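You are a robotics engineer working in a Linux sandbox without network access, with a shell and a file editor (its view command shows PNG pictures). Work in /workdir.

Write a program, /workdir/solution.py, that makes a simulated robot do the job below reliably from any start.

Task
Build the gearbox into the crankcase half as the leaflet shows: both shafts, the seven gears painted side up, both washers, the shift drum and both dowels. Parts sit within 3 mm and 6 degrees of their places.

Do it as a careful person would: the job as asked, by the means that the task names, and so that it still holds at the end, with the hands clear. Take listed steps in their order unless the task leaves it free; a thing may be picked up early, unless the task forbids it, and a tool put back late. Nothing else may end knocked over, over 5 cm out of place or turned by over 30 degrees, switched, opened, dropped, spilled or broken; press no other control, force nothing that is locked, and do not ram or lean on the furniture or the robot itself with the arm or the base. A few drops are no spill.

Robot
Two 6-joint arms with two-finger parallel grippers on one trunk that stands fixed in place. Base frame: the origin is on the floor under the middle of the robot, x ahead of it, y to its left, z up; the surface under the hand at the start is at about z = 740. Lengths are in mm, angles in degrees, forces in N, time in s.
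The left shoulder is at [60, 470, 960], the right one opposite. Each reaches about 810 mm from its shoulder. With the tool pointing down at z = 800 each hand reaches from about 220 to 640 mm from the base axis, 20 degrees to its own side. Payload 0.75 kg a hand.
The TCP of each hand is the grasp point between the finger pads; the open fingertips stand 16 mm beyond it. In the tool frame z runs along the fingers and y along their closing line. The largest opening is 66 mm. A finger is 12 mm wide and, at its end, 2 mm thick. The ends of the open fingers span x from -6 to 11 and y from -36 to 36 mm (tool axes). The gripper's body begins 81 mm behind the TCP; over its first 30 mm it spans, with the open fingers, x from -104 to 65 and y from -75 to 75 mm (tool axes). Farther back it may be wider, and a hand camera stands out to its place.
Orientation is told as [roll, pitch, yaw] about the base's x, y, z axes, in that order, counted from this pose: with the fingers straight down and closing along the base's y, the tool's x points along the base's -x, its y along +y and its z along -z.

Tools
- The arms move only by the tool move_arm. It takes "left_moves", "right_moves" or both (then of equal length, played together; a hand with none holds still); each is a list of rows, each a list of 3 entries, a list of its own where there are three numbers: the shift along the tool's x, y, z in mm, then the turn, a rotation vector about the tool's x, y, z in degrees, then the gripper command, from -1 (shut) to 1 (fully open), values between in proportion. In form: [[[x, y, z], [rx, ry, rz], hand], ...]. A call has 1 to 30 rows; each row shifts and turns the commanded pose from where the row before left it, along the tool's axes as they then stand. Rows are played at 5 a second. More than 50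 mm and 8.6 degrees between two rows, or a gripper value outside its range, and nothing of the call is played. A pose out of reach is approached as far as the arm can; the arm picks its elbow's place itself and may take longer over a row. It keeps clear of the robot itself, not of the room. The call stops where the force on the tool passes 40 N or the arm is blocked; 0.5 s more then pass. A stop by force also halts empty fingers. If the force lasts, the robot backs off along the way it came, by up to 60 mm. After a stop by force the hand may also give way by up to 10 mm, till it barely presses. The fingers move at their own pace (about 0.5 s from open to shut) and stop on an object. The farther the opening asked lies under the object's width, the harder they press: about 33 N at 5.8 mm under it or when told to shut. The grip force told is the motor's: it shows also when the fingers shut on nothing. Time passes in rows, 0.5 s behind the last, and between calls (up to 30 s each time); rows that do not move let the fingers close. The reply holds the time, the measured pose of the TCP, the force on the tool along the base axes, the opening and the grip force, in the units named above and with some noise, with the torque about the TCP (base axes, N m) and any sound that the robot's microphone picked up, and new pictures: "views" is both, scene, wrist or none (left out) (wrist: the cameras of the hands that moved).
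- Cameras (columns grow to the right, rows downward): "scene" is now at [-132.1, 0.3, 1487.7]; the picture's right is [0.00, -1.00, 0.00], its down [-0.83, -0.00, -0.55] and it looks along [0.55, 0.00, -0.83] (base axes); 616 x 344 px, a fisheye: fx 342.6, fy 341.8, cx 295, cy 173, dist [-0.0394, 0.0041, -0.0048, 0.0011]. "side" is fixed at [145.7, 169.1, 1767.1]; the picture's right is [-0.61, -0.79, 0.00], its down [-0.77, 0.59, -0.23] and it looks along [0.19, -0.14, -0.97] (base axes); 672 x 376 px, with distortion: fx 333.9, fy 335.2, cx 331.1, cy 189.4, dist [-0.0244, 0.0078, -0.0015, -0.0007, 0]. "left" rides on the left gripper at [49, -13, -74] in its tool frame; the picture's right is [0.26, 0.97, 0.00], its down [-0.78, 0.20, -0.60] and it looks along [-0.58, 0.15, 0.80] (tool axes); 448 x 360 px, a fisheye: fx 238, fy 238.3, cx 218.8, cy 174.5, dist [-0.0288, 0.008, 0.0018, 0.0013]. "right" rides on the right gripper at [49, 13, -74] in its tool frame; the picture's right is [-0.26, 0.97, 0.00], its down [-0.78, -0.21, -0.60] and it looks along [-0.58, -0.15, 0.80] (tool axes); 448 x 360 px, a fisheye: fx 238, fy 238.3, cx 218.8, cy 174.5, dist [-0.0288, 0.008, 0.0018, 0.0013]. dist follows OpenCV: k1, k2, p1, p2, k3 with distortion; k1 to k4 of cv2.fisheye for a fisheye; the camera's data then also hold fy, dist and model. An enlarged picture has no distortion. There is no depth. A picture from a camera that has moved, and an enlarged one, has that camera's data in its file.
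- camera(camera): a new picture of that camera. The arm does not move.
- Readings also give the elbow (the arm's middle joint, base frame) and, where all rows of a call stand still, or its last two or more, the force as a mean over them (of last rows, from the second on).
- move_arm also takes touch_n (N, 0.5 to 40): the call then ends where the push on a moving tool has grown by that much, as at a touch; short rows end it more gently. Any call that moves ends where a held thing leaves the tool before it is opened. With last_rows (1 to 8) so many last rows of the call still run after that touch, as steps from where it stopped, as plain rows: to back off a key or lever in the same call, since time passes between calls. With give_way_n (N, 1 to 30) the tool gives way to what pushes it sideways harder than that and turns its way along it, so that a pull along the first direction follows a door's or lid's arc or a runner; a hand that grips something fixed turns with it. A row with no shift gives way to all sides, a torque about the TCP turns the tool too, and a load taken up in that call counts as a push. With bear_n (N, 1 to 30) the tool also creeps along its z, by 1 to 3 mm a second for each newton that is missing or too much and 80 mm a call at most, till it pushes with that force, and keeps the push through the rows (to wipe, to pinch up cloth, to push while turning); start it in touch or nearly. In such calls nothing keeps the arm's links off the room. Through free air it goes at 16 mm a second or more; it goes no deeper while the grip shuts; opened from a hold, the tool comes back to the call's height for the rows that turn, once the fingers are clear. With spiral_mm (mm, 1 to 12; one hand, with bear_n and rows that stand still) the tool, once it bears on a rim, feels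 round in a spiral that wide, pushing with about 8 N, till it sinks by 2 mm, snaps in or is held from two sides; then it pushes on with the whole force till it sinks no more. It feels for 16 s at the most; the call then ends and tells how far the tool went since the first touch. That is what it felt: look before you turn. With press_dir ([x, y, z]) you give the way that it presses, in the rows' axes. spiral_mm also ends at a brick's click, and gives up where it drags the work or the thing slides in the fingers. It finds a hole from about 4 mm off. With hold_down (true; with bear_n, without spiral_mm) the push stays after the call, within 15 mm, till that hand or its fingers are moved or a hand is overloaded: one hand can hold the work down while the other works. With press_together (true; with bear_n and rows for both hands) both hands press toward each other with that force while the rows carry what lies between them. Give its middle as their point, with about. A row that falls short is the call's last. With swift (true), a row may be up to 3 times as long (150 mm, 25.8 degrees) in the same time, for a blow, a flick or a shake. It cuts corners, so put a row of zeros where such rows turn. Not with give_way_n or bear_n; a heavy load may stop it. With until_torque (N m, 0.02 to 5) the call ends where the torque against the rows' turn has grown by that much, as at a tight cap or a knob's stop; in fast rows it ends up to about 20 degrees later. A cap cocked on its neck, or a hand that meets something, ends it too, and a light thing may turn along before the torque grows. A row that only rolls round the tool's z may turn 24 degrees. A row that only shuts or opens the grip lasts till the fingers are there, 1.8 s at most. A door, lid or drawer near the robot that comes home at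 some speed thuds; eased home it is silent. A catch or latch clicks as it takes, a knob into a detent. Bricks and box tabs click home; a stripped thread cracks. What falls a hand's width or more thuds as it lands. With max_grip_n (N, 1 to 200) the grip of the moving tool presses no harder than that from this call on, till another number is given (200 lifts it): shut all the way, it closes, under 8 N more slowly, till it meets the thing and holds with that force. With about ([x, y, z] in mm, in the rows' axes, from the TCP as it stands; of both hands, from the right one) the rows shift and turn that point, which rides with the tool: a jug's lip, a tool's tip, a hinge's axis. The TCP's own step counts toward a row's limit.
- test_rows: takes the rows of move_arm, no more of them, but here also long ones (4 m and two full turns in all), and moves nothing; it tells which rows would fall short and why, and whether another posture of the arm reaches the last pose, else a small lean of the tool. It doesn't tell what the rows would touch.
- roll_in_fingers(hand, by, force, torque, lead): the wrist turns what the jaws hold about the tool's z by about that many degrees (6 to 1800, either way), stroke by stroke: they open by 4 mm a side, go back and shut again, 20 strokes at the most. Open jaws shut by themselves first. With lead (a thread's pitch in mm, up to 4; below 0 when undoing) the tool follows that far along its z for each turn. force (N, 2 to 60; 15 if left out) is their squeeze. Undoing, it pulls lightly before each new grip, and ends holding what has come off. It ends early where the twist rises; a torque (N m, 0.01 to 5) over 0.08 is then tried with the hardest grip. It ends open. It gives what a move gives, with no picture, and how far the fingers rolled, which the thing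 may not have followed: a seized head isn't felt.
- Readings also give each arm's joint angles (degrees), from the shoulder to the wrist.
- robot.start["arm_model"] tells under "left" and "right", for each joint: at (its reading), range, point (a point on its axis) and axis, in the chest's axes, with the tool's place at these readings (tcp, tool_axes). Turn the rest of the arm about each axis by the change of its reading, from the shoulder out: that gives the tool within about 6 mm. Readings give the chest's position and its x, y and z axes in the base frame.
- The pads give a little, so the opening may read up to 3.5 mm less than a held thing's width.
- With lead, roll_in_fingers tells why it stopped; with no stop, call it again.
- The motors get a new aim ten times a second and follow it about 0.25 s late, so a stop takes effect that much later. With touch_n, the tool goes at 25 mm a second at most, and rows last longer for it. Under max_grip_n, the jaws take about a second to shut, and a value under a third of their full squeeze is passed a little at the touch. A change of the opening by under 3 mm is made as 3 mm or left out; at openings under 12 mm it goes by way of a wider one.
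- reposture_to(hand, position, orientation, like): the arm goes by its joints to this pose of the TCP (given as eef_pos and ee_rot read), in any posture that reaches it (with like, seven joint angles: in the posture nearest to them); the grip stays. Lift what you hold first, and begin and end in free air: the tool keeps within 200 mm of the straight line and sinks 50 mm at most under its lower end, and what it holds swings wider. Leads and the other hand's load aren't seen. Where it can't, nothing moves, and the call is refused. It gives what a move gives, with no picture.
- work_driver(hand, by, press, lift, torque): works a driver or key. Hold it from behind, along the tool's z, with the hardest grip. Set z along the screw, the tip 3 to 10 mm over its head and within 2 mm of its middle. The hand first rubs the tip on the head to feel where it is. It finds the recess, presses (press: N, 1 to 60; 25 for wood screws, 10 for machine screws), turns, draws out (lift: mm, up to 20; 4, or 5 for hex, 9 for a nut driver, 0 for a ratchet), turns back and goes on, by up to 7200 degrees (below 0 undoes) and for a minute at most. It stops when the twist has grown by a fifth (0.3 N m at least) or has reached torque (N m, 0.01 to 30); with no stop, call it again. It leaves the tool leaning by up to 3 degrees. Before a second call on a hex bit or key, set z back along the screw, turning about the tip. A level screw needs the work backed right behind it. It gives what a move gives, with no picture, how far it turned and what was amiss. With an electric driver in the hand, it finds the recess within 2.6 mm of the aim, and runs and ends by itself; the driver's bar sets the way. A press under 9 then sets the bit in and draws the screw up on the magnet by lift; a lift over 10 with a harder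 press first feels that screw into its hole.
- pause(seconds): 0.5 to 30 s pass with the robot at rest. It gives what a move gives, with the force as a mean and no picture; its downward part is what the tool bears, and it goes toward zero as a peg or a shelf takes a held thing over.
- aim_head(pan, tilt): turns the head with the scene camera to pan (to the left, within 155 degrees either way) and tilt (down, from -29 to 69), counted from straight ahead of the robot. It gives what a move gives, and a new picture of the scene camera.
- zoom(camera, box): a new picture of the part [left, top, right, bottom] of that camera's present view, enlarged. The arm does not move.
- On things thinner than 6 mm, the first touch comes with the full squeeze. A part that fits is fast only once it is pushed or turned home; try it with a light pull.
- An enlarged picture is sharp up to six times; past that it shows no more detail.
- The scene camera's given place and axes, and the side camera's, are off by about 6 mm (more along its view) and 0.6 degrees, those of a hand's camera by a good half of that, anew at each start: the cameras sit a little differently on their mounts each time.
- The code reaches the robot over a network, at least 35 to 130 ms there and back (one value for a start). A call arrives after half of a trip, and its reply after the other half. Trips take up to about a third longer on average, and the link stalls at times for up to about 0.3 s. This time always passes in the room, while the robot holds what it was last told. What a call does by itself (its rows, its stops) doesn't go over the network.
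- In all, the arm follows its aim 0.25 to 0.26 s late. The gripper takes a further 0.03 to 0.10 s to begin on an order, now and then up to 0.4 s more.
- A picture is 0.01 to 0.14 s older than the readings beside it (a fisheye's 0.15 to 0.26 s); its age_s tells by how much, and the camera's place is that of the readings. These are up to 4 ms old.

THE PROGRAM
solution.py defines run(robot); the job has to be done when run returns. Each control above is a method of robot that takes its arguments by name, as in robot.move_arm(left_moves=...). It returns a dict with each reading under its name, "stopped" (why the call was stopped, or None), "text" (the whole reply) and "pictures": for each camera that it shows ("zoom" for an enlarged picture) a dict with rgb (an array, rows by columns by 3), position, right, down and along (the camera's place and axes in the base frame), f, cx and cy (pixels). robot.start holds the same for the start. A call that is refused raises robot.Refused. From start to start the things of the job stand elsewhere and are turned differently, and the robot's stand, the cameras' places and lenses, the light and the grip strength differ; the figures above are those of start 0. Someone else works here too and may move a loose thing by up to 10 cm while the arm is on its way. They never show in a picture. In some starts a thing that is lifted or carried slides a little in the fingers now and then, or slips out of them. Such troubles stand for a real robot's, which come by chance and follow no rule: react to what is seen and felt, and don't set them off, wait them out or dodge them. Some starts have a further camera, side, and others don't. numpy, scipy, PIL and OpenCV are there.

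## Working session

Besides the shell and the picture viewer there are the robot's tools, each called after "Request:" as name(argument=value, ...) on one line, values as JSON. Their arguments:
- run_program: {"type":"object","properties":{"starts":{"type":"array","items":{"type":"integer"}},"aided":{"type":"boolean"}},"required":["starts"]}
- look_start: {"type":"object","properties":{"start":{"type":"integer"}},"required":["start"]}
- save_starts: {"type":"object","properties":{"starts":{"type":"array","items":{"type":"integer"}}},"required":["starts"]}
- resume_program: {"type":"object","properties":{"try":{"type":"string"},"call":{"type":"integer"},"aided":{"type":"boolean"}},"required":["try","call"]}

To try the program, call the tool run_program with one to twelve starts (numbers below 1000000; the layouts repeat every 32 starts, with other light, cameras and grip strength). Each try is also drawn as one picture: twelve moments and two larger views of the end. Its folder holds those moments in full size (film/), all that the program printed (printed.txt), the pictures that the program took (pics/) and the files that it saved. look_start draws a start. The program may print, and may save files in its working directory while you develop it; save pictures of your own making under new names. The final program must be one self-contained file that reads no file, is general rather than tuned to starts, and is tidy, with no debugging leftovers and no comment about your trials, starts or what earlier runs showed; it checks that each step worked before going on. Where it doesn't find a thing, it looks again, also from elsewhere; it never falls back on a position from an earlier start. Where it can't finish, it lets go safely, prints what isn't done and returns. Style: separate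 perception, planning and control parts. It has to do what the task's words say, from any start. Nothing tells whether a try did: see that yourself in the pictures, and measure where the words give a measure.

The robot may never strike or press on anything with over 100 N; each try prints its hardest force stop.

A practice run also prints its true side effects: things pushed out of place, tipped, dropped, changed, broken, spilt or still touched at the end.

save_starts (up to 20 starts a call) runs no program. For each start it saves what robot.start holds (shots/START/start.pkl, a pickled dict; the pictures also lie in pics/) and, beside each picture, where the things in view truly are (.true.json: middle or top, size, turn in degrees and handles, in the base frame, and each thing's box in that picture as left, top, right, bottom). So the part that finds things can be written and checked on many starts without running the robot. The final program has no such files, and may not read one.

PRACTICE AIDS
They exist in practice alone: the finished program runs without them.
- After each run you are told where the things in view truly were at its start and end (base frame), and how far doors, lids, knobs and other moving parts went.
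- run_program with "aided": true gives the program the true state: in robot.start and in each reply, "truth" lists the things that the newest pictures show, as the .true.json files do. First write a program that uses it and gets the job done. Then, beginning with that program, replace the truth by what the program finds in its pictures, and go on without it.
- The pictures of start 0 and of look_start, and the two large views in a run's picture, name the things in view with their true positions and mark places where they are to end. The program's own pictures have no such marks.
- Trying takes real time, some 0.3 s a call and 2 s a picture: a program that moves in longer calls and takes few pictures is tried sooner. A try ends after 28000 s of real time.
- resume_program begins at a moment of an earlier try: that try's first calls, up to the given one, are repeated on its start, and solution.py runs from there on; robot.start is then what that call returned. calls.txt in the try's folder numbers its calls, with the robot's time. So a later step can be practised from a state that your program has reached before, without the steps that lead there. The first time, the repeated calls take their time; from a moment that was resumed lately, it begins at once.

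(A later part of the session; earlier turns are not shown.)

```bash
cd /workdir && ls -la . src dev runs && wc -l src/*.py dev/*.py && cat src/00_head.py src/10_geometry.py
```

```text
.:
total 108
drwxr-xr-x 10 agent agent  4096 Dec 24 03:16 .
drwxr-xr-x 22 root  root   4096 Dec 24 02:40 ..
drwxr-xr-x  2 agent agent  4096 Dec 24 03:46 __pycache__
drwxr-xr-x  2 agent agent  4096 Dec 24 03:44 dev
drwxr-xr-x  2 agent agent  4096 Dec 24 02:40 pics
drwxr-xr-x 12 agent agent  4096 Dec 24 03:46 runs
drwxr-xr-x 34 agent agent  4096 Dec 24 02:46 shots
-rw-r--r--  1 agent agent 67262 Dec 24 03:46 solution.py
drwxr-xr-x  2 agent agent  4096 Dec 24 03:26 src
drwxr-xr-x  3 agent agent  4096 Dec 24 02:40 start0
drwxr-xr-x  2 agent agent  4096 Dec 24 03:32 view

dev:
total 473712
drwxr-xr-x  2 agent agent      4096 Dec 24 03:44 .
drwxr-xr-x 10 agent agent      4096 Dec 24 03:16 ..
-rw-r--r--  1 agent agent      3637 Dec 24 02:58 ba.py
-rw-r--r--  1 agent agent 234415230 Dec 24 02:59 ba0.pkl
-rw-r--r--  1 agent agent 250475698 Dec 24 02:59 ba1.pkl
-rw-r--r--  1 agent agent       804 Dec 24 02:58 boot.pkl
-rw-r--r--  1 agent agent      1272 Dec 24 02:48 exp1.py
-rw-r--r--  1 agent agent      1660 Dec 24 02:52 exp2.py
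-rw-r--r--  1 agent agent      1652 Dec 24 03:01 exp3.py
-rw-r--r--  1 agent agent      5619 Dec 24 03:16 exp4.py
-rw-r--r--  1 agent agent      1700 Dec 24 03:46 exp5.py
-rw-r--r--  1 agent agent      1091 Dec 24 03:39 exp6.py
-rw-r--r--  1 agent agent       629 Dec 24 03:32 fits.py
-rw-r--r--  1 agent agent       982 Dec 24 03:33 j1.py
-rw-r--r--  1 agent agent       815 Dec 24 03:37 j2.py
-rw-r--r--  1 agent agent       834 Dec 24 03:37 j3.py
-rw-r--r--  1 agent agent      1037 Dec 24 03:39 j4.py
-rw-r--r--  1 agent agent       724 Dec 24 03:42 j5.py
-rw-r--r--  1 agent agent      1218 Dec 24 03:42 j6.py
-rw-r--r--  1 agent agent       950 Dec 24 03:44 j7.py
-rw-r--r--  1 agent agent      1728 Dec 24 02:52 kin.py
-rwxr-xr-x  1 agent agent       157 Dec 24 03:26 mk.sh
-rw-r--r--  1 agent agent       557 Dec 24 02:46 mont.py
-rw-r--r--  1 agent agent       599 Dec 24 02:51 mt.py
-rw-r--r--  1 agent agent      1439 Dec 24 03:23 off.py
-rw-r--r--  1 agent agent      1611 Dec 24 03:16 rec.py
-rw-r--r--  1 agent agent       407 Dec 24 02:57 t1.py
-rw-r--r--  1 agent agent       637 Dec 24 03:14 t10.py
-rw-r--r--  1 agent agent      3730 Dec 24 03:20 t11.py
-rw-r--r--  1 agent agent      1183 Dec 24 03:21 t12.py
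-rw-r--r--  1 agent agent      1087 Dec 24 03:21 t13.py
-rw-r--r--  1 agent agent       976 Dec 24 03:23 t14.py
-rw-r--r--  1 agent agent      2589 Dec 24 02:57 t2.py
-rw-r--r--  1 agent agent      4099 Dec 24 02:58 t3.py
-rw-r--r--  1 agent agent      2155 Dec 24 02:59 t4.py
-rw-r--r--  1 agent agent      2444 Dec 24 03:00 t5.py
-rw-r--r--  1 agent agent      1377 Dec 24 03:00 t6.py
-rw-r--r--  1 agent agent      1662 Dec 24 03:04 t7.py
-rw-r--r--  1 agent agent      2057 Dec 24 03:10 t8.py
-rw-r--r--  1 agent agent       682 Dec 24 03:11 t9.py
-rw-r--r--  1 agent agent       545 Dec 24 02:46 truths.py
-rw-r--r--  1 agent agent      2477 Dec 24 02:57 vis0.py
-rw-r--r--  1 agent agent      3096 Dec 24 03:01 xbase.py

runs:
total 48
drwxr-xr-x 12 agent agent 4096 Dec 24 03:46 .
drwxr-xr-x 10 agent agent 4096 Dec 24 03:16 ..
drwxr-xr-x  4 agent agent 4096 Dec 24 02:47 003_start0
drwxr-xr-x  4 agent agent 4096 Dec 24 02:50 004_start0
drwxr-xr-x  4 agent agent 4096 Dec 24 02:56 005_start0
drwxr-xr-x  4 agent agent 4096 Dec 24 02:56 005_start32
drwxr-xr-x  4 agent agent 4096 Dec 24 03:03 006_start0
drwxr-xr-x  4 agent agent 4096 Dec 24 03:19 007_start0
drwxr-xr-x  4 agent agent 4096 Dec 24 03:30 008_start0
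drwxr-xr-x  4 agent agent 4096 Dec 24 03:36 009_start0
drwxr-xr-x  4 agent agent 4096 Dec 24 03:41 010_start0
drwxr-xr-x  4 agent agent 4096 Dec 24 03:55 011_start0

src:
total 92
drwxr-xr-x  2 agent agent  4096 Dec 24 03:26 .
drwxr-xr-x 10 agent agent  4096 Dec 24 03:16 ..
-rw-r--r--  1 agent agent   614 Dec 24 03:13 00_head.py
-rw-r--r--  1 agent agent  4846 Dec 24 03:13 10_geometry.py
-rw-r--r--  1 agent agent  4152 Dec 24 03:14 20_models.py
-rw-r--r--  1 agent agent  9675 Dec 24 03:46 22_parts.py
-rw-r--r--  1 agent agent  3645 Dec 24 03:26 24_bench.py
-rw-r--r--  1 agent agent 14340 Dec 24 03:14 30_perception.py
-rw-r--r--  1 agent agent  3039 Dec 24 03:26 32_partfit.py
-rw-r--r--  1 agent agent  7149 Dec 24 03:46 40_planning.py
-rw-r--r--  1 agent agent  8365 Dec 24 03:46 50_control.py
-rw-r--r--  1 agent agent  8126 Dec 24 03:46 60_job.py
    16 src/00_head.py
   149 src/10_geometry.py
    86 src/20_models.py
   192 src/22_parts.py
    84 src/24_bench.py
   294 src/30_perception.py
    60 src/32_partfit.py
   160 src/40_planning.py
   176 src/50_control.py
   171 src/60_job.py
    67 dev/ba.py
    26 dev/exp1.py
    35 dev/exp2.py
    40 dev/exp3.py
    89 dev/exp4.py
    32 dev/exp5.py
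    21 dev/exp6.py
    12 dev/fits.py
    21 dev/j1.py
    18 dev/j2.py
    19 dev/j3.py
    20 dev/j4.py
    17 dev/j5.py
    27 dev/j6.py
    21 dev/j7.py
    33 dev/kin.py
    13 dev/mont.py
    12 dev/mt.py
    28 dev/off.py
    35 dev/rec.py
     6 dev/t1.py
    11 dev/t10.py
    64 dev/t11.py
    17 dev/t12.py
    17 dev/t13.py
    14 dev/t14.py
    25 dev/t2.py
    61 dev/t3.py
    32 dev/t4.py
    39 dev/t5.py
    25 dev/t6.py
    27 dev/t7.py
    36 dev/t8.py
    16 dev/t9.py
     9 dev/truths.py
    46 dev/vis0.py
    62 dev/xbase.py
  2481 total
"""Builds the gearbox into the crankcase half, in the order of the leaflet.

The file has six parts: geometry, models, perception, planning, control and the job itself.
Lengths are in mm and angles in degrees. Unless a name says otherwise, places are given in the
bench frame: its origin lies under the main shaft's bearing, z is the height above the floor,
and the countershaft's bearing lies towards -y.
"""
import math
from dataclasses import dataclass

import cv2
import numpy as np
from scipy.ndimage import gaussian_filter1d
from scipy.spatial import ConvexHull
from scipy.spatial.transform import Rotation

# ======================================================================================
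# Geometry
# ======================================================================================

UP = np.array([0.0, 0.0, 1.0])
RAD = np.pi / 180
norm = np.linalg.norm


def unit(v):
    return v / (norm(v, axis=-1, keepdims=True) + 1e-12)


def turn(vector):
    """Rotation matrix of a rotation vector in degrees."""
    return cv2.Rodrigues(np.asarray(vector, float) * RAD)[0]


def turn_vector(R):
    return Rotation.from_matrix(R).as_rotvec(degrees=True)


def about_y(angle):
    c, s = math.cos(angle * RAD), math.sin(angle * RAD)
    return np.array([[c, 0, s], [0, 1, 0], [-s, 0, c]])


def about_z(angle):
    c, s = math.cos(angle * RAD), math.sin(angle * RAD)
    return np.array([[c, -s, 0], [s, c, 0], [0, 0, 1]])


def angle_between(a, b):
    return math.atan2(norm(np.cross(a, b)), np.dot(a, b)) / RAD


def swing(a, b):
    """The smallest rotation that takes the direction a to the direction b."""
    return turn(unit(np.cross(a, b) + [1e-10, 0, 0]) * angle_between(a, b))


def circle(count):
    """Unit vectors all round the z axis."""
    a = np.arange(count) * 2 * np.pi / count
    return np.column_stack([np.cos(a), np.sin(a), np.zeros(count)])


def grid(*axes):
    return np.stack(np.meshgrid(*axes, indexing="ij"), -1).reshape(-1, len(axes)).astype(float)


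class Pose:
    """A place and an orientation. Small changes are 6-vectors in mm and degrees."""

    def __init__(self, p=(0, 0, 0), R=np.eye(3)):
        self.p, self.R = np.array(p, float), R

    def __matmul__(self, other):
        return Pose(self.p + self.R @ other.p, self.R @ other.R)

    @property
    def axis(self):
        return self.R[:, 2]

    def inverse(self):
        return Pose(-self.p @ self.R, self.R.T)

    def apply(self, points):
        return np.asarray(points, float) @ self.R.T + self.p

    def local(self, points):
        return (np.asarray(points, float) - self.p) @ self.R

    def along(self, distance):
        return self.p + self.axis * distance

    def shifted(self, shift):
        return Pose(self.p + shift, self.R)

    def raised(self, height):
        return Pose(self.p + UP * height, self.R)

    def nudged(self, change):
        return Pose(self.p + change[:3], turn(change[3:]) @ self.R)

    def change_to(self, other):
        return np.concatenate([other.p - self.p, turn_vector(other.R @ self.R.T)])

    def towards(self, other, share):
        return self.nudged(self.change_to(other) * share)


FINGERS_DOWN = np.diag([-1.0, 1.0, -1.0])
SIDES = {"left": 1, "right": -1}
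SHOULDER = np.array([60.0, 470.0, 960.0])
UPPER_ARM = np.array([59.55, 0.0, 300.0])
FOREARM = 300.0
WRIST_TO_TCP = 199.7
JOINT_LOW = np.array([-120.0, -60.0, 21.0, -150.0, 14.0, -168.0])
JOINT_HIGH = np.array([150.0, 66.0, 160.0, 150.0, 121.0, 168.0])


def shoulder(hand):
    return SHOULDER * [1, SIDES[hand], 1]


def forward(hand, q):
    """The tool's pose at these joint angles, with each joint's axis and pivot (base frame)."""
    s = SIDES[hand]
    waist = about_z(-s * q[0])
    upper = waist @ about_y(q[1])
    fore = upper @ about_y(q[2])
    rolled = fore @ about_z(-s * q[3])
    bent = rolled @ about_y(q[4])
    root = shoulder(hand)
    elbow = root + upper @ UPPER_ARM
    wrist = elbow + fore[:, 2] * FOREARM
    tool = Pose(wrist + bent[:, 2] * WRIST_TO_TCP, bent @ about_z(-s * q[5]))
    axes = [-s * UP, waist[:, 1], waist[:, 1], -s * fore[:, 2], rolled[:, 1], -s * bent[:, 2]]
    return tool, np.array(axes), np.array([root, root, elbow, elbow, wrist, wrist])


def inverse(hand, tool):
    """Joint angles (elbow up) for a tool pose in the base frame; None if it is too far."""
    s = SIDES[hand]
    x, y, z = tool.along(-WRIST_TO_TCP) - shoulder(hand)
    reach, upper = math.hypot(x, y), math.hypot(UPPER_ARM[0], UPPER_ARM[2])
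    cosine = (reach**2 + z**2 - upper**2 - FOREARM**2) / (2 * upper * FOREARM)
    if abs(cosine) > 1:
        return None
    bend = math.acos(cosine)
    rise = math.atan2(reach, z) - math.atan2(FOREARM * math.sin(bend), upper + FOREARM * cosine)
    crank, azimuth = math.atan2(UPPER_ARM[0], UPPER_ARM[2]), math.atan2(y, x)
    M = (about_z(azimuth / RAD) @ about_y((rise + bend) / RAD)).T @ tool.R
    return np.degrees([-s * azimuth, rise - crank, bend + crank, -s * math.atan2(M[1, 2], M[0, 2]),
                       math.acos(max(-1, min(1, M[2, 2]))), -s * math.atan2(M[2, 1], -M[2, 0])])


def within_limits(q, margin=0.0):
    return q is not None and bool(((q > JOINT_LOW + margin) & (q < JOINT_HIGH - margin)).all())


def tool_turn(heading, tilt):
    """Fingers down, hand camera behind them as seen along the heading, then tilted forward.

    The closing line of the fingers stays level."""
    return about_z(heading) @ about_y(-tilt) @ FINGERS_DOWN
```

```bash
cd /workdir && cat src/20_models.py src/22_parts.py src/24_bench.py
```

```text
# ======================================================================================
# Models: the crankcase, the bench round it, the parts and the gripper
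# ======================================================================================

BRIGHTER = np.ones(3) / math.sqrt(3)
ANY_CONTRAST = np.zeros(3)


class Edges:
    """Points on the edges of a thing. The colour changes by `contrast` towards `across`."""

    def __init__(self, points, tangents, across, contrast):
        self.points, self.tangents, self.across = points, tangents, across
        self.contrast = np.broadcast_to(contrast, points.shape)

    def __len__(self):
        return len(self.points)

    def __getitem__(self, keep):
        return Edges(self.points[keep], self.tangents[keep], self.across[keep], self.contrast[keep])

    def placed(self, pose):
        return Edges(pose.apply(self.points), self.tangents @ pose.R.T, self.across @ pose.R.T,
                     self.contrast)

    @staticmethod
    def join(pieces):
        return Edges(*(np.vstack([getattr(piece, name) for piece in pieces])
                       for name in ("points", "tangents", "across", "contrast")))

    @staticmethod
    def ring(centre, radius, contrast, count):
        """A level circle whose outside differs from its inside by `contrast`."""
        out = circle(count)
        return Edges(np.array(centre) + out * radius, np.cross(UP, out), out, contrast)

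    @staticmethod
    def line(start, end, across, contrast, count):
        share = (np.arange(count)[:, None] + 0.5) / count
        ones = np.ones((count, 1))
        return Edges(start + (end - start) * share, unit(end - start) * ones, across * ones, contrast)


MAT_Z, BOARD_Z, BEARING_Z, RIM_Z, RACK_Z = 740.0, 759.0, 781.7, 802.2, 760.2
MAIN_BEARING, COUNTER_BEARING, DRUM_BEARING = (0.0, 0.0), (0.0, -38.8), (38.04, -78.05)
BIG_BEARING = (0.04, 64.13)
DOWEL_BOSSES = [(-61.16, 104.1), (-68.2, -111.11)]
LUGS = [(12.02, 132.38), (66.14, 88.16), (75.22, 16.02), (80.03, -54.04), (19.96, -118.19),
        (-73.24, 41.05), (-76.18, -39.0)]
RIM_WIDTH = 6.51
RIM = np.array([
    (14.9, 124.0), (19.4, 122.5), (31.6, 117.0), (42.9, 108.1), (53.9, 93.7), (59.8, 78.8),
    (62.2, 59.6), (67.6, 7.0), (71.3, -76.3), (71.1, -85.5), (66.7, -94.5), (63.1, -99.4),
    (56.0, -106.5), (47.0, -109.1), (38.5, -109.9), (-40.9, -109.7), (-48.3, -108.9),
    (-54.1, -105.7), (-59.3, -101.6), (-63.3, -96.1), (-67.3, -89.1), (-67.4, -81.5),
    (-65.5, 25.0), (-61.8, 61.9), (-59.4, 79.7), (-53.5, 93.6), (-43.4, 107.5), (-30.9, 117.4),
    (-17.5, 123.1), (-13.1, 124.2), (1.4, 125.9)])


def case_edges():
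    """The edges of the crankcase by which a camera finds its own place."""
    pieces = []
    for centre, outer, inner in [(MAIN_BEARING, 15.43, 10.29), (COUNTER_BEARING, 15.43, 10.29),
                                 (DRUM_BEARING, 13.93, 8.71)]:
        pieces += [Edges.ring((*centre, BEARING_Z), outer, BRIGHTER, 24),
                   Edges.ring((*centre, BEARING_Z), inner, -BRIGHTER, 16)]
    pieces.append(Edges.ring((*BIG_BEARING, 784.9), 12.67, BRIGHTER, 16))
    for centres, z, outer, inner in [(LUGS, 802.04, 6.34, 2.69), (DOWEL_BOSSES, 801.7, 10.04, 5.32)]:
        for centre in centres:
            ring = Edges.ring((*centre, z), outer, -BRIGHTER, 20)
            depth = [cv2.pointPolygonTest(RIM.astype(np.float32), tuple(p[:2]), True) for p in ring.points]
            pieces += [ring[np.array(depth) < -RIM_WIDTH - 1], Edges.ring((*centre, z), inner, BRIGHTER, 10)]
    eyes = np.array(LUGS + DOWEL_BOSSES)
    corners = np.column_stack([RIM, np.full(len(RIM), RIM_Z)])
    for start, end in zip(corners, np.roll(corners, -1, 0)):
        out, count = np.cross(UP, unit(end - start)), max(1, round(norm(end - start) / 6))
        for line in (Edges.line(start, end, out, BRIGHTER, count),
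                     Edges.line(start + out * RIM_WIDTH, end + out * RIM_WIDTH, out, -BRIGHTER, count)):
            pieces.append(line[norm(line.points[:, None, :2] - eyes, axis=2).min(1) > 11])
    return Edges.join(pieces)


CASE_EDGES = case_edges()
CASE_MIDDLE = np.array([0.0, 5.0, 795.0])


class Shape:
    """A turned part. In its own frame z runs along the axis, up from the end that goes in first.

    profile: (z, outer radius) pairs. rings: (z, radius, contrast outwards, side) of the circles
    that show on it, where side is 1 or -1 if only the half towards or away from the eye is sharp.
    flanks: (z from, z to, radius) of the stretches whose outline shows. grips: (z, width)."""

    def __init__(self, profile, bore, rings, flanks, grips):
        self.heights, self.radii = np.array(profile, float).T
        self.bore, self.rings, self.flanks, self.grips = bore, rings, flanks, grips
        self.length, self.radius = self.heights[-1], self.radii.max()
        self.middle = UP * self.length / 2
        self.skin = self.surface(1.0)
        self.hull = self.surface(4.0)

    def surface(self, spacing):
        outline = [(0, 0), *zip(self.heights, self.radii), (self.length, 0)]
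        points = []
        for a, b in zip(outline, outline[1:]):
            for z, radius in np.linspace(a, b, int(math.dist(a, b) / spacing) + 2):
                points.append(circle(int(2 * np.pi * radius / spacing) + 1) * radius + UP * z)
        return np.vstack(points)

    def contains(self, points, margin):
        z, radius = points[..., 2], np.hypot(points[..., 0], points[..., 1])
        return ((z > -margin) & (z < self.length + margin) & (radius > self.bore - margin)
                & (radius < np.interp(z, self.heights, self.radii) + margin))

    def hides(self, points, eye, margin):
        """Which points this part keeps from the eye; all in the part's own frame."""
        rays, size = unit(eye - points), math.hypot(self.radius, self.length / 2) + 2
        nearest = ((self.middle - points) * rays).sum(1)
        close = norm(points + rays * nearest[:, None] - self.middle, axis=1) < size
        steps = nearest[close, None] + np.arange(-size, size, 0.8)
        inside = self.contains(points[close, None] + rays[close, None] * steps[..., None], margin)
        close[close] = (inside & (steps > 0.5)).any(1)
        return close

    def edges(self, eye):
        """The edges that show from this place in the part's own frame."""
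        towards, distance = unit(eye * [1, 1, 0] + [1e-9, 0, 0]), max(math.hypot(*eye[:2]), 1e-6)
        pieces = []
        for z, radius, contrast, side in self.rings:
            ring = Edges.ring((0, 0, z), radius, contrast, int(24 + 1.5 * radius))
            facing = unit((eye - ring.points) * [1, 1, 0])
            pieces.append(ring[side * (ring.across * facing).sum(1) > -0.1])
        for low, high, radius in self.flanks:
            if distance > 1.5 * radius:
                for sign in (1, -1):
                    out = about_z(sign * math.acos(radius / distance) / RAD) @ towards
                    pieces.append(Edges.line(out * radius + UP * low, out * radius + UP * high, out,
                                             ANY_CONTRAST, int((high - low) / 2) + 2))
        edges = Edges.join(pieces)
        return edges[~self.hides(edges.points, eye, -0.35)]


def gear(diameter, paint):
    """paint is the colour of the hub; the white gear's hub has no painted ring round it."""
    teeth, paint = diameter / 2, np.array(paint, float)
    tint = unit(paint - paint.mean())
    if np.ptp(paint) < 30:
        rings = [(15, 8.78, BRIGHTER, 1), (15, 11.6, -BRIGHTER, 0), (12, 8.78, BRIGHTER, -1)]
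    else:
        rings = [(15, 8.78, unit(paint), 1), (12, 14.6, -tint, 0), (12, 8.78, unit(paint), -1)]
    shape = Shape([(0, teeth), (11.9, teeth), (12, 11.8), (15, 11.8)], 8.78, rings, [], [(6.5, diameter)])
    shape.paint = paint
    return shape


BRASS = unit(np.array([0.8, 0.6, -1.0]))
GEARS = {"red": gear(56, (190, 40, 30)), "yellow": gear(49, (215, 185, 30)),
         "green": gear(42, (35, 135, 50)), "blue": gear(36, (45, 100, 205)),
         "white": gear(27, (200, 200, 200)), "orange": gear(34, (215, 115, 30)),
         "purple": gear(41, (120, 55, 160))}
MAIN_SHAFT = Shape(
    [(0, 6), (1.5, 7.5), (15.9, 7.5), (16, 10.3), (33, 10.3), (33.1, 8.5), (87, 8.5), (89, 7.5),
     (116.5, 7.5), (118, 6)], 0,
    [(118, 5.95, ANY_CONTRAST, 1), (116.4, 7.55, ANY_CONTRAST, 0), (112, 7.6, BRIGHTER, 1),
     (100, 7.65, -BRIGHTER, 1), (32.5, 10.2, ANY_CONTRAST, 1)],
    [(36, 85, 8.45), (91, 116, 7.6), (2, 15, 7.5)], [(47, 17), (62, 17), (78, 17)])
COUNTERSHAFT = Shape(
    [(0, 6), (1.5, 7.5), (15.9, 7.5), (16, 12.5), (18, 12.5), (18.1, 8.5), (87, 8.5), (89, 7.5),
     (100.5, 7.5), (102, 6)], 0,
    [(102, 5.95, ANY_CONTRAST, 1), (100.4, 7.55, ANY_CONTRAST, -1), (99.5, 7.6, -BRIGHTER, 1),
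     (92, 7.65, BRIGHTER, 1), (18, 12.3, ANY_CONTRAST, 0)],
    [(21, 85, 8.45), (91, 99, 7.6), (2, 15, 7.5)], [(45, 17), (60, 17), (76, 17)])
WASHER = Shape([(0, 13.65), (2, 13.65)], 9.15, [(2, 13.62, -BRASS, 0), (2, 9.16, BRASS, 0)], [], [(1, 27.3)])
DOWEL = Shape([(0, 4.5), (0.5, 4.95), (19.5, 4.95), (20, 4.5)], 3.95,
              [(20, 3.95, BRIGHTER, 0), (0.4, 4.9, ANY_CONTRAST, 1)], [(1, 19, 4.95)], [(17, 9.9)])
DRUM = Shape([(0, 5), (1, 6), (13.9, 6), (14, 17.5), (73, 17.5), (74, 16.8), (74.1, 9), (90.3, 9), (91, 8.3)], 0,
             [(91, 8.3, ANY_CONTRAST, 0), (73.5, 17.2, ANY_CONTRAST, 0), (14.3, 17.4, ANY_CONTRAST, 1)],
             [(16, 72, 17.5), (76, 90, 9), (1, 13, 6)], [(57, 35)])


class Part:
    """A part of the gearbox, where it belongs and where it was last seen.

    It meets its seat at the height `mouth`. Gears and washers go on the part `carrier`."""

    def __init__(self, name, shape, place, seat, mouth, carrier=None):
        self.name, self.shape, self.carrier = name, shape, carrier
        self.seat, self.mouth = Pose((*place, seat)), mouth
        self.pose = None
        self.fitted = False

    def hides(self, points, eye):
        if self.pose is None:
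            return np.zeros(len(points), bool)
        return self.shape.hides(self.pose.local(points), self.pose.local(eye), 1.0)


def gearbox():
    """All parts in the order of the leaflet."""
    foot = BEARING_Z - 16
    main = Part("main shaft", MAIN_SHAFT, MAIN_BEARING, foot, BEARING_Z)
    counter = Part("countershaft", COUNTERSHAFT, COUNTER_BEARING, foot, BEARING_Z)

    def threaded(name, shape, shaft, height):
        return Part(name, shape, shaft.seat.p[:2], foot + height, foot + shaft.shape.length, shaft)

    stacks = [(counter, 18, ("red", "yellow", "green", "blue")), (main, 33, ("white", "orange", "purple"))]
    return [main, counter,
            *(threaded(f"{colour} gear", GEARS[colour], shaft, lowest + 15 * k)
              for shaft, lowest, colours in stacks for k, colour in enumerate(colours)),
            threaded("countershaft's washer", WASHER, counter, 78),
            threaded("main shaft's washer", WASHER, main, 78),
            Part("left dowel", DOWEL, DOWEL_BOSSES[0], RIM_Z - 10.2, RIM_Z),
            Part("right dowel", DOWEL, DOWEL_BOSSES[1], RIM_Z - 10.2, RIM_Z),
            Part("shift drum", DRUM, DRUM_BEARING, BEARING_Z - 14, BEARING_Z)]


OPEN = 66.0
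FINGERTIP = 15.0
PINCH = np.array([2.5, 0.0, 10.0])


class Block:
    """A convex piece of the gripper between two rectangles, each (z, x from, x to, y from, y to)."""

    def __init__(self, near, far, spacing):
        near, far = np.array(near, float), np.array(far, float)
        corners = [(x, y, r[0]) for r in (near, far) for x in r[1:3] for y in r[3:5]]
        self.planes = np.unique(ConvexHull(corners).equations.round(6), axis=0)
        points, layers = [], np.linspace(near, far, int(abs(far[0] - near[0]) / spacing) + 2)
        for k, (z, *sides) in enumerate(layers):
            xs, ys = (np.linspace(a, b, int((b - a) / spacing) + 2) for a, b in (sides[:2], sides[2:]))
            layer = grid(xs, ys, [z])
            rim = np.isin(layer[:, 0], sides[:2]) | np.isin(layer[:, 1], sides[2:])
            points.append(layer[rim | (k == 0)])
        self.points = np.vstack(points)

    def hides(self, points, eye, margin):
        start = points @ self.planes[:, :3].T + self.planes[:, 3] - margin
        end = self.planes[:, :3] @ eye + self.planes[:, 3] - margin
        crossing = start / (start - end + 1e-12)
        enter = np.where(start > 0, np.where(end > 0, 2, crossing), 0).max(1)
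        leave = np.where((start <= 0) & (end > 0), crossing, 1).min(1)
        return enter < leave


FINGER = [Block((FINGERTIP, -2.5, 8, 0, 2), (-5, -11, 12.5, 0, 11), 2.0),
          Block((-5, -11, 12.5, 0, 11), (-42, -27, 21, 0, 27), 4.0),
          Block((-44, -29, 28, 0, 30), (-81, -29, 28, 0, 32), 8.0)]
HOUSING = [Block((-81, -32, 32, -75, 75), (-115, -32, 32, -75, 75), 9.0),
           Block((-72, 35, 65, -28, 28), (-111, 30, 65, -28, 28), 9.0),
           Block((-85, -104, -55, -25, 25), (-140, -104, -30, -25, 25), 9.0),
           Block((-115, -40, 40, -40, 40), (-230, -40, 40, -40, 40), 14.0)]
FINGER_POINTS = np.vstack([block.points for block in FINGER])
HOUSING_POINTS = np.vstack([block.points for block in HOUSING])


def gripper_points(width):
    """Points all over the gripper, in the tool's frame, at this opening."""
    finger = FINGER_POINTS + [0, width / 2, 0]
    return np.vstack([finger, finger * [1, -1, 1], HOUSING_POINTS])


@dataclass
class Fingers:
    """The fingers, as something that stands in the camera's way."""
    tool: Pose
    width: float

    def hides(self, points, eye):
        hidden = np.zeros(len(points), bool)
        for sign in (1, -1):
            local, seen_from = (self.tool.local(p) * [1, sign, 1] - [0, self.width / 2, 0] for p in (points, eye))
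            for block in FINGER:
                hidden |= block.hides(local, seen_from, 0.8)
        return hidden


FURNITURE = [  # x from, x to, y from, y to, top
    (-85, 86, -128, 143, BOARD_Z),  # the board under the crankcase
    (-43, 113, -257, -161, RACK_Z),  # the shafts' rack
    (-91, -59, -257, -161, 750.4),  # the dowels' rack
    (-158, -110, -186.6, -181, 747), (-158, -110, -236.6, -231, 747),  # the washers' rails
    (-24, 205, -900, -300, 753), (10, 195, -900, -328, 790),  # the wiring board and what is on it
    (-175, -35, -900, -352, 753),  # its leads
    (222, 420, -900, -352, 1000)]  # its card
SHAFT_HOLES = [(85.0, -188.8), (35.0, -238.8)]
MAT = (-213, 400, -760, 298)
CASE_FLOOR_Z = 781.0
PLATFORM = (-400, 182, -720, 720, 835)  # the robot's own, in the base frame


class Relief:
    """The height of everything over the bench, on a grid."""
    STEP = 1.25
    CORNER = np.array([-480.0, -900.0])
    CELLS = (760, 1280)
    MARGINS = (0, 1.5, 3, 6, 10, 18)

    def __init__(self, heights):
        self.heights = heights
        self.grown = {0: heights}

    @classmethod
    def of_bench(cls, base):
        """The fixed things. base is the robot's base frame in the bench frame."""
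        relief = cls(np.full(cls.CELLS, MAT_Z, np.float32))
        for *sides, top in FURNITURE:
            relief.fill(rectangle(*sides), top)
        relief.fill(base.apply(rectangle(*PLATFORM[:4])), PLATFORM[4])
        rim = np.column_stack([RIM, np.zeros(len(RIM))])
        outward = np.cross(UP, unit(np.roll(rim, -1, 0) - np.roll(rim, 1, 0)))
        relief.fill(rim + outward * RIM_WIDTH, RIM_Z)
        relief.fill(rim, CASE_FLOOR_Z)
        for centres, radius, top in [(LUGS, 6.3, RIM_Z), (DOWEL_BOSSES, 10, RIM_Z), ([BIG_BEARING], 32, 785)]:
            for centre in centres:
                relief.fill(circle(24) * radius + (*centre, 0), top)
        return relief

    def fill(self, corners, top):
        cells = (corners[:, :2] - self.CORNER) / self.STEP
        cv2.fillPoly(self.heights, [np.round(cells[:, ::-1] * 16).astype(np.int32)], float(top), shift=4)

    def cells(self, points):
        index = np.round((points[..., :2] - self.CORNER) / self.STEP).astype(int)
        return tuple(np.clip(index[..., k], 0, self.CELLS[k] - 1) for k in (0, 1))

    def with_parts(self, parts):
        heights = self.heights.copy()
        for part in parts:
            if part.pose is not None:
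                skin = part.pose.apply(part.shape.skin)
                np.maximum.at(heights, self.cells(skin), skin[:, 2])
        return Relief(heights)

    def height(self, points, margin=0):
        """The greatest height within the margin of each point."""
        if margin not in self.grown:
            size = 2 * round(margin / self.STEP) + 1
            self.grown[margin] = cv2.dilate(self.heights, cv2.getStructuringElement(cv2.MORPH_ELLIPSE, (size, size)))
        return self.grown[margin][self.cells(points)]

    def clearance(self, points, wariness=1.0):
        """The widest margin that all these points keep; -1 if one of them touches.

        wariness is the share of the margin that each point has to keep downwards as well."""
        kept = -1
        for margin in self.MARGINS:
            if (points[..., 2] - wariness * margin < self.height(points, margin) - 0.3).any():
                break
            kept = margin
        return kept

    def hides(self, points, eye):
        march = points[:, None] + unit(eye - points)[:, None] * np.arange(4.0, 100.0, 3.0)[:, None]
        return (march[..., 2] < self.height(march) - 2).any(1)


def rectangle(x_from, x_to, y_from, y_to):
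    return np.array([(x_from, y_from, 0), (x_to, y_from, 0), (x_to, y_to, 0), (x_from, y_to, 0)], float)
```

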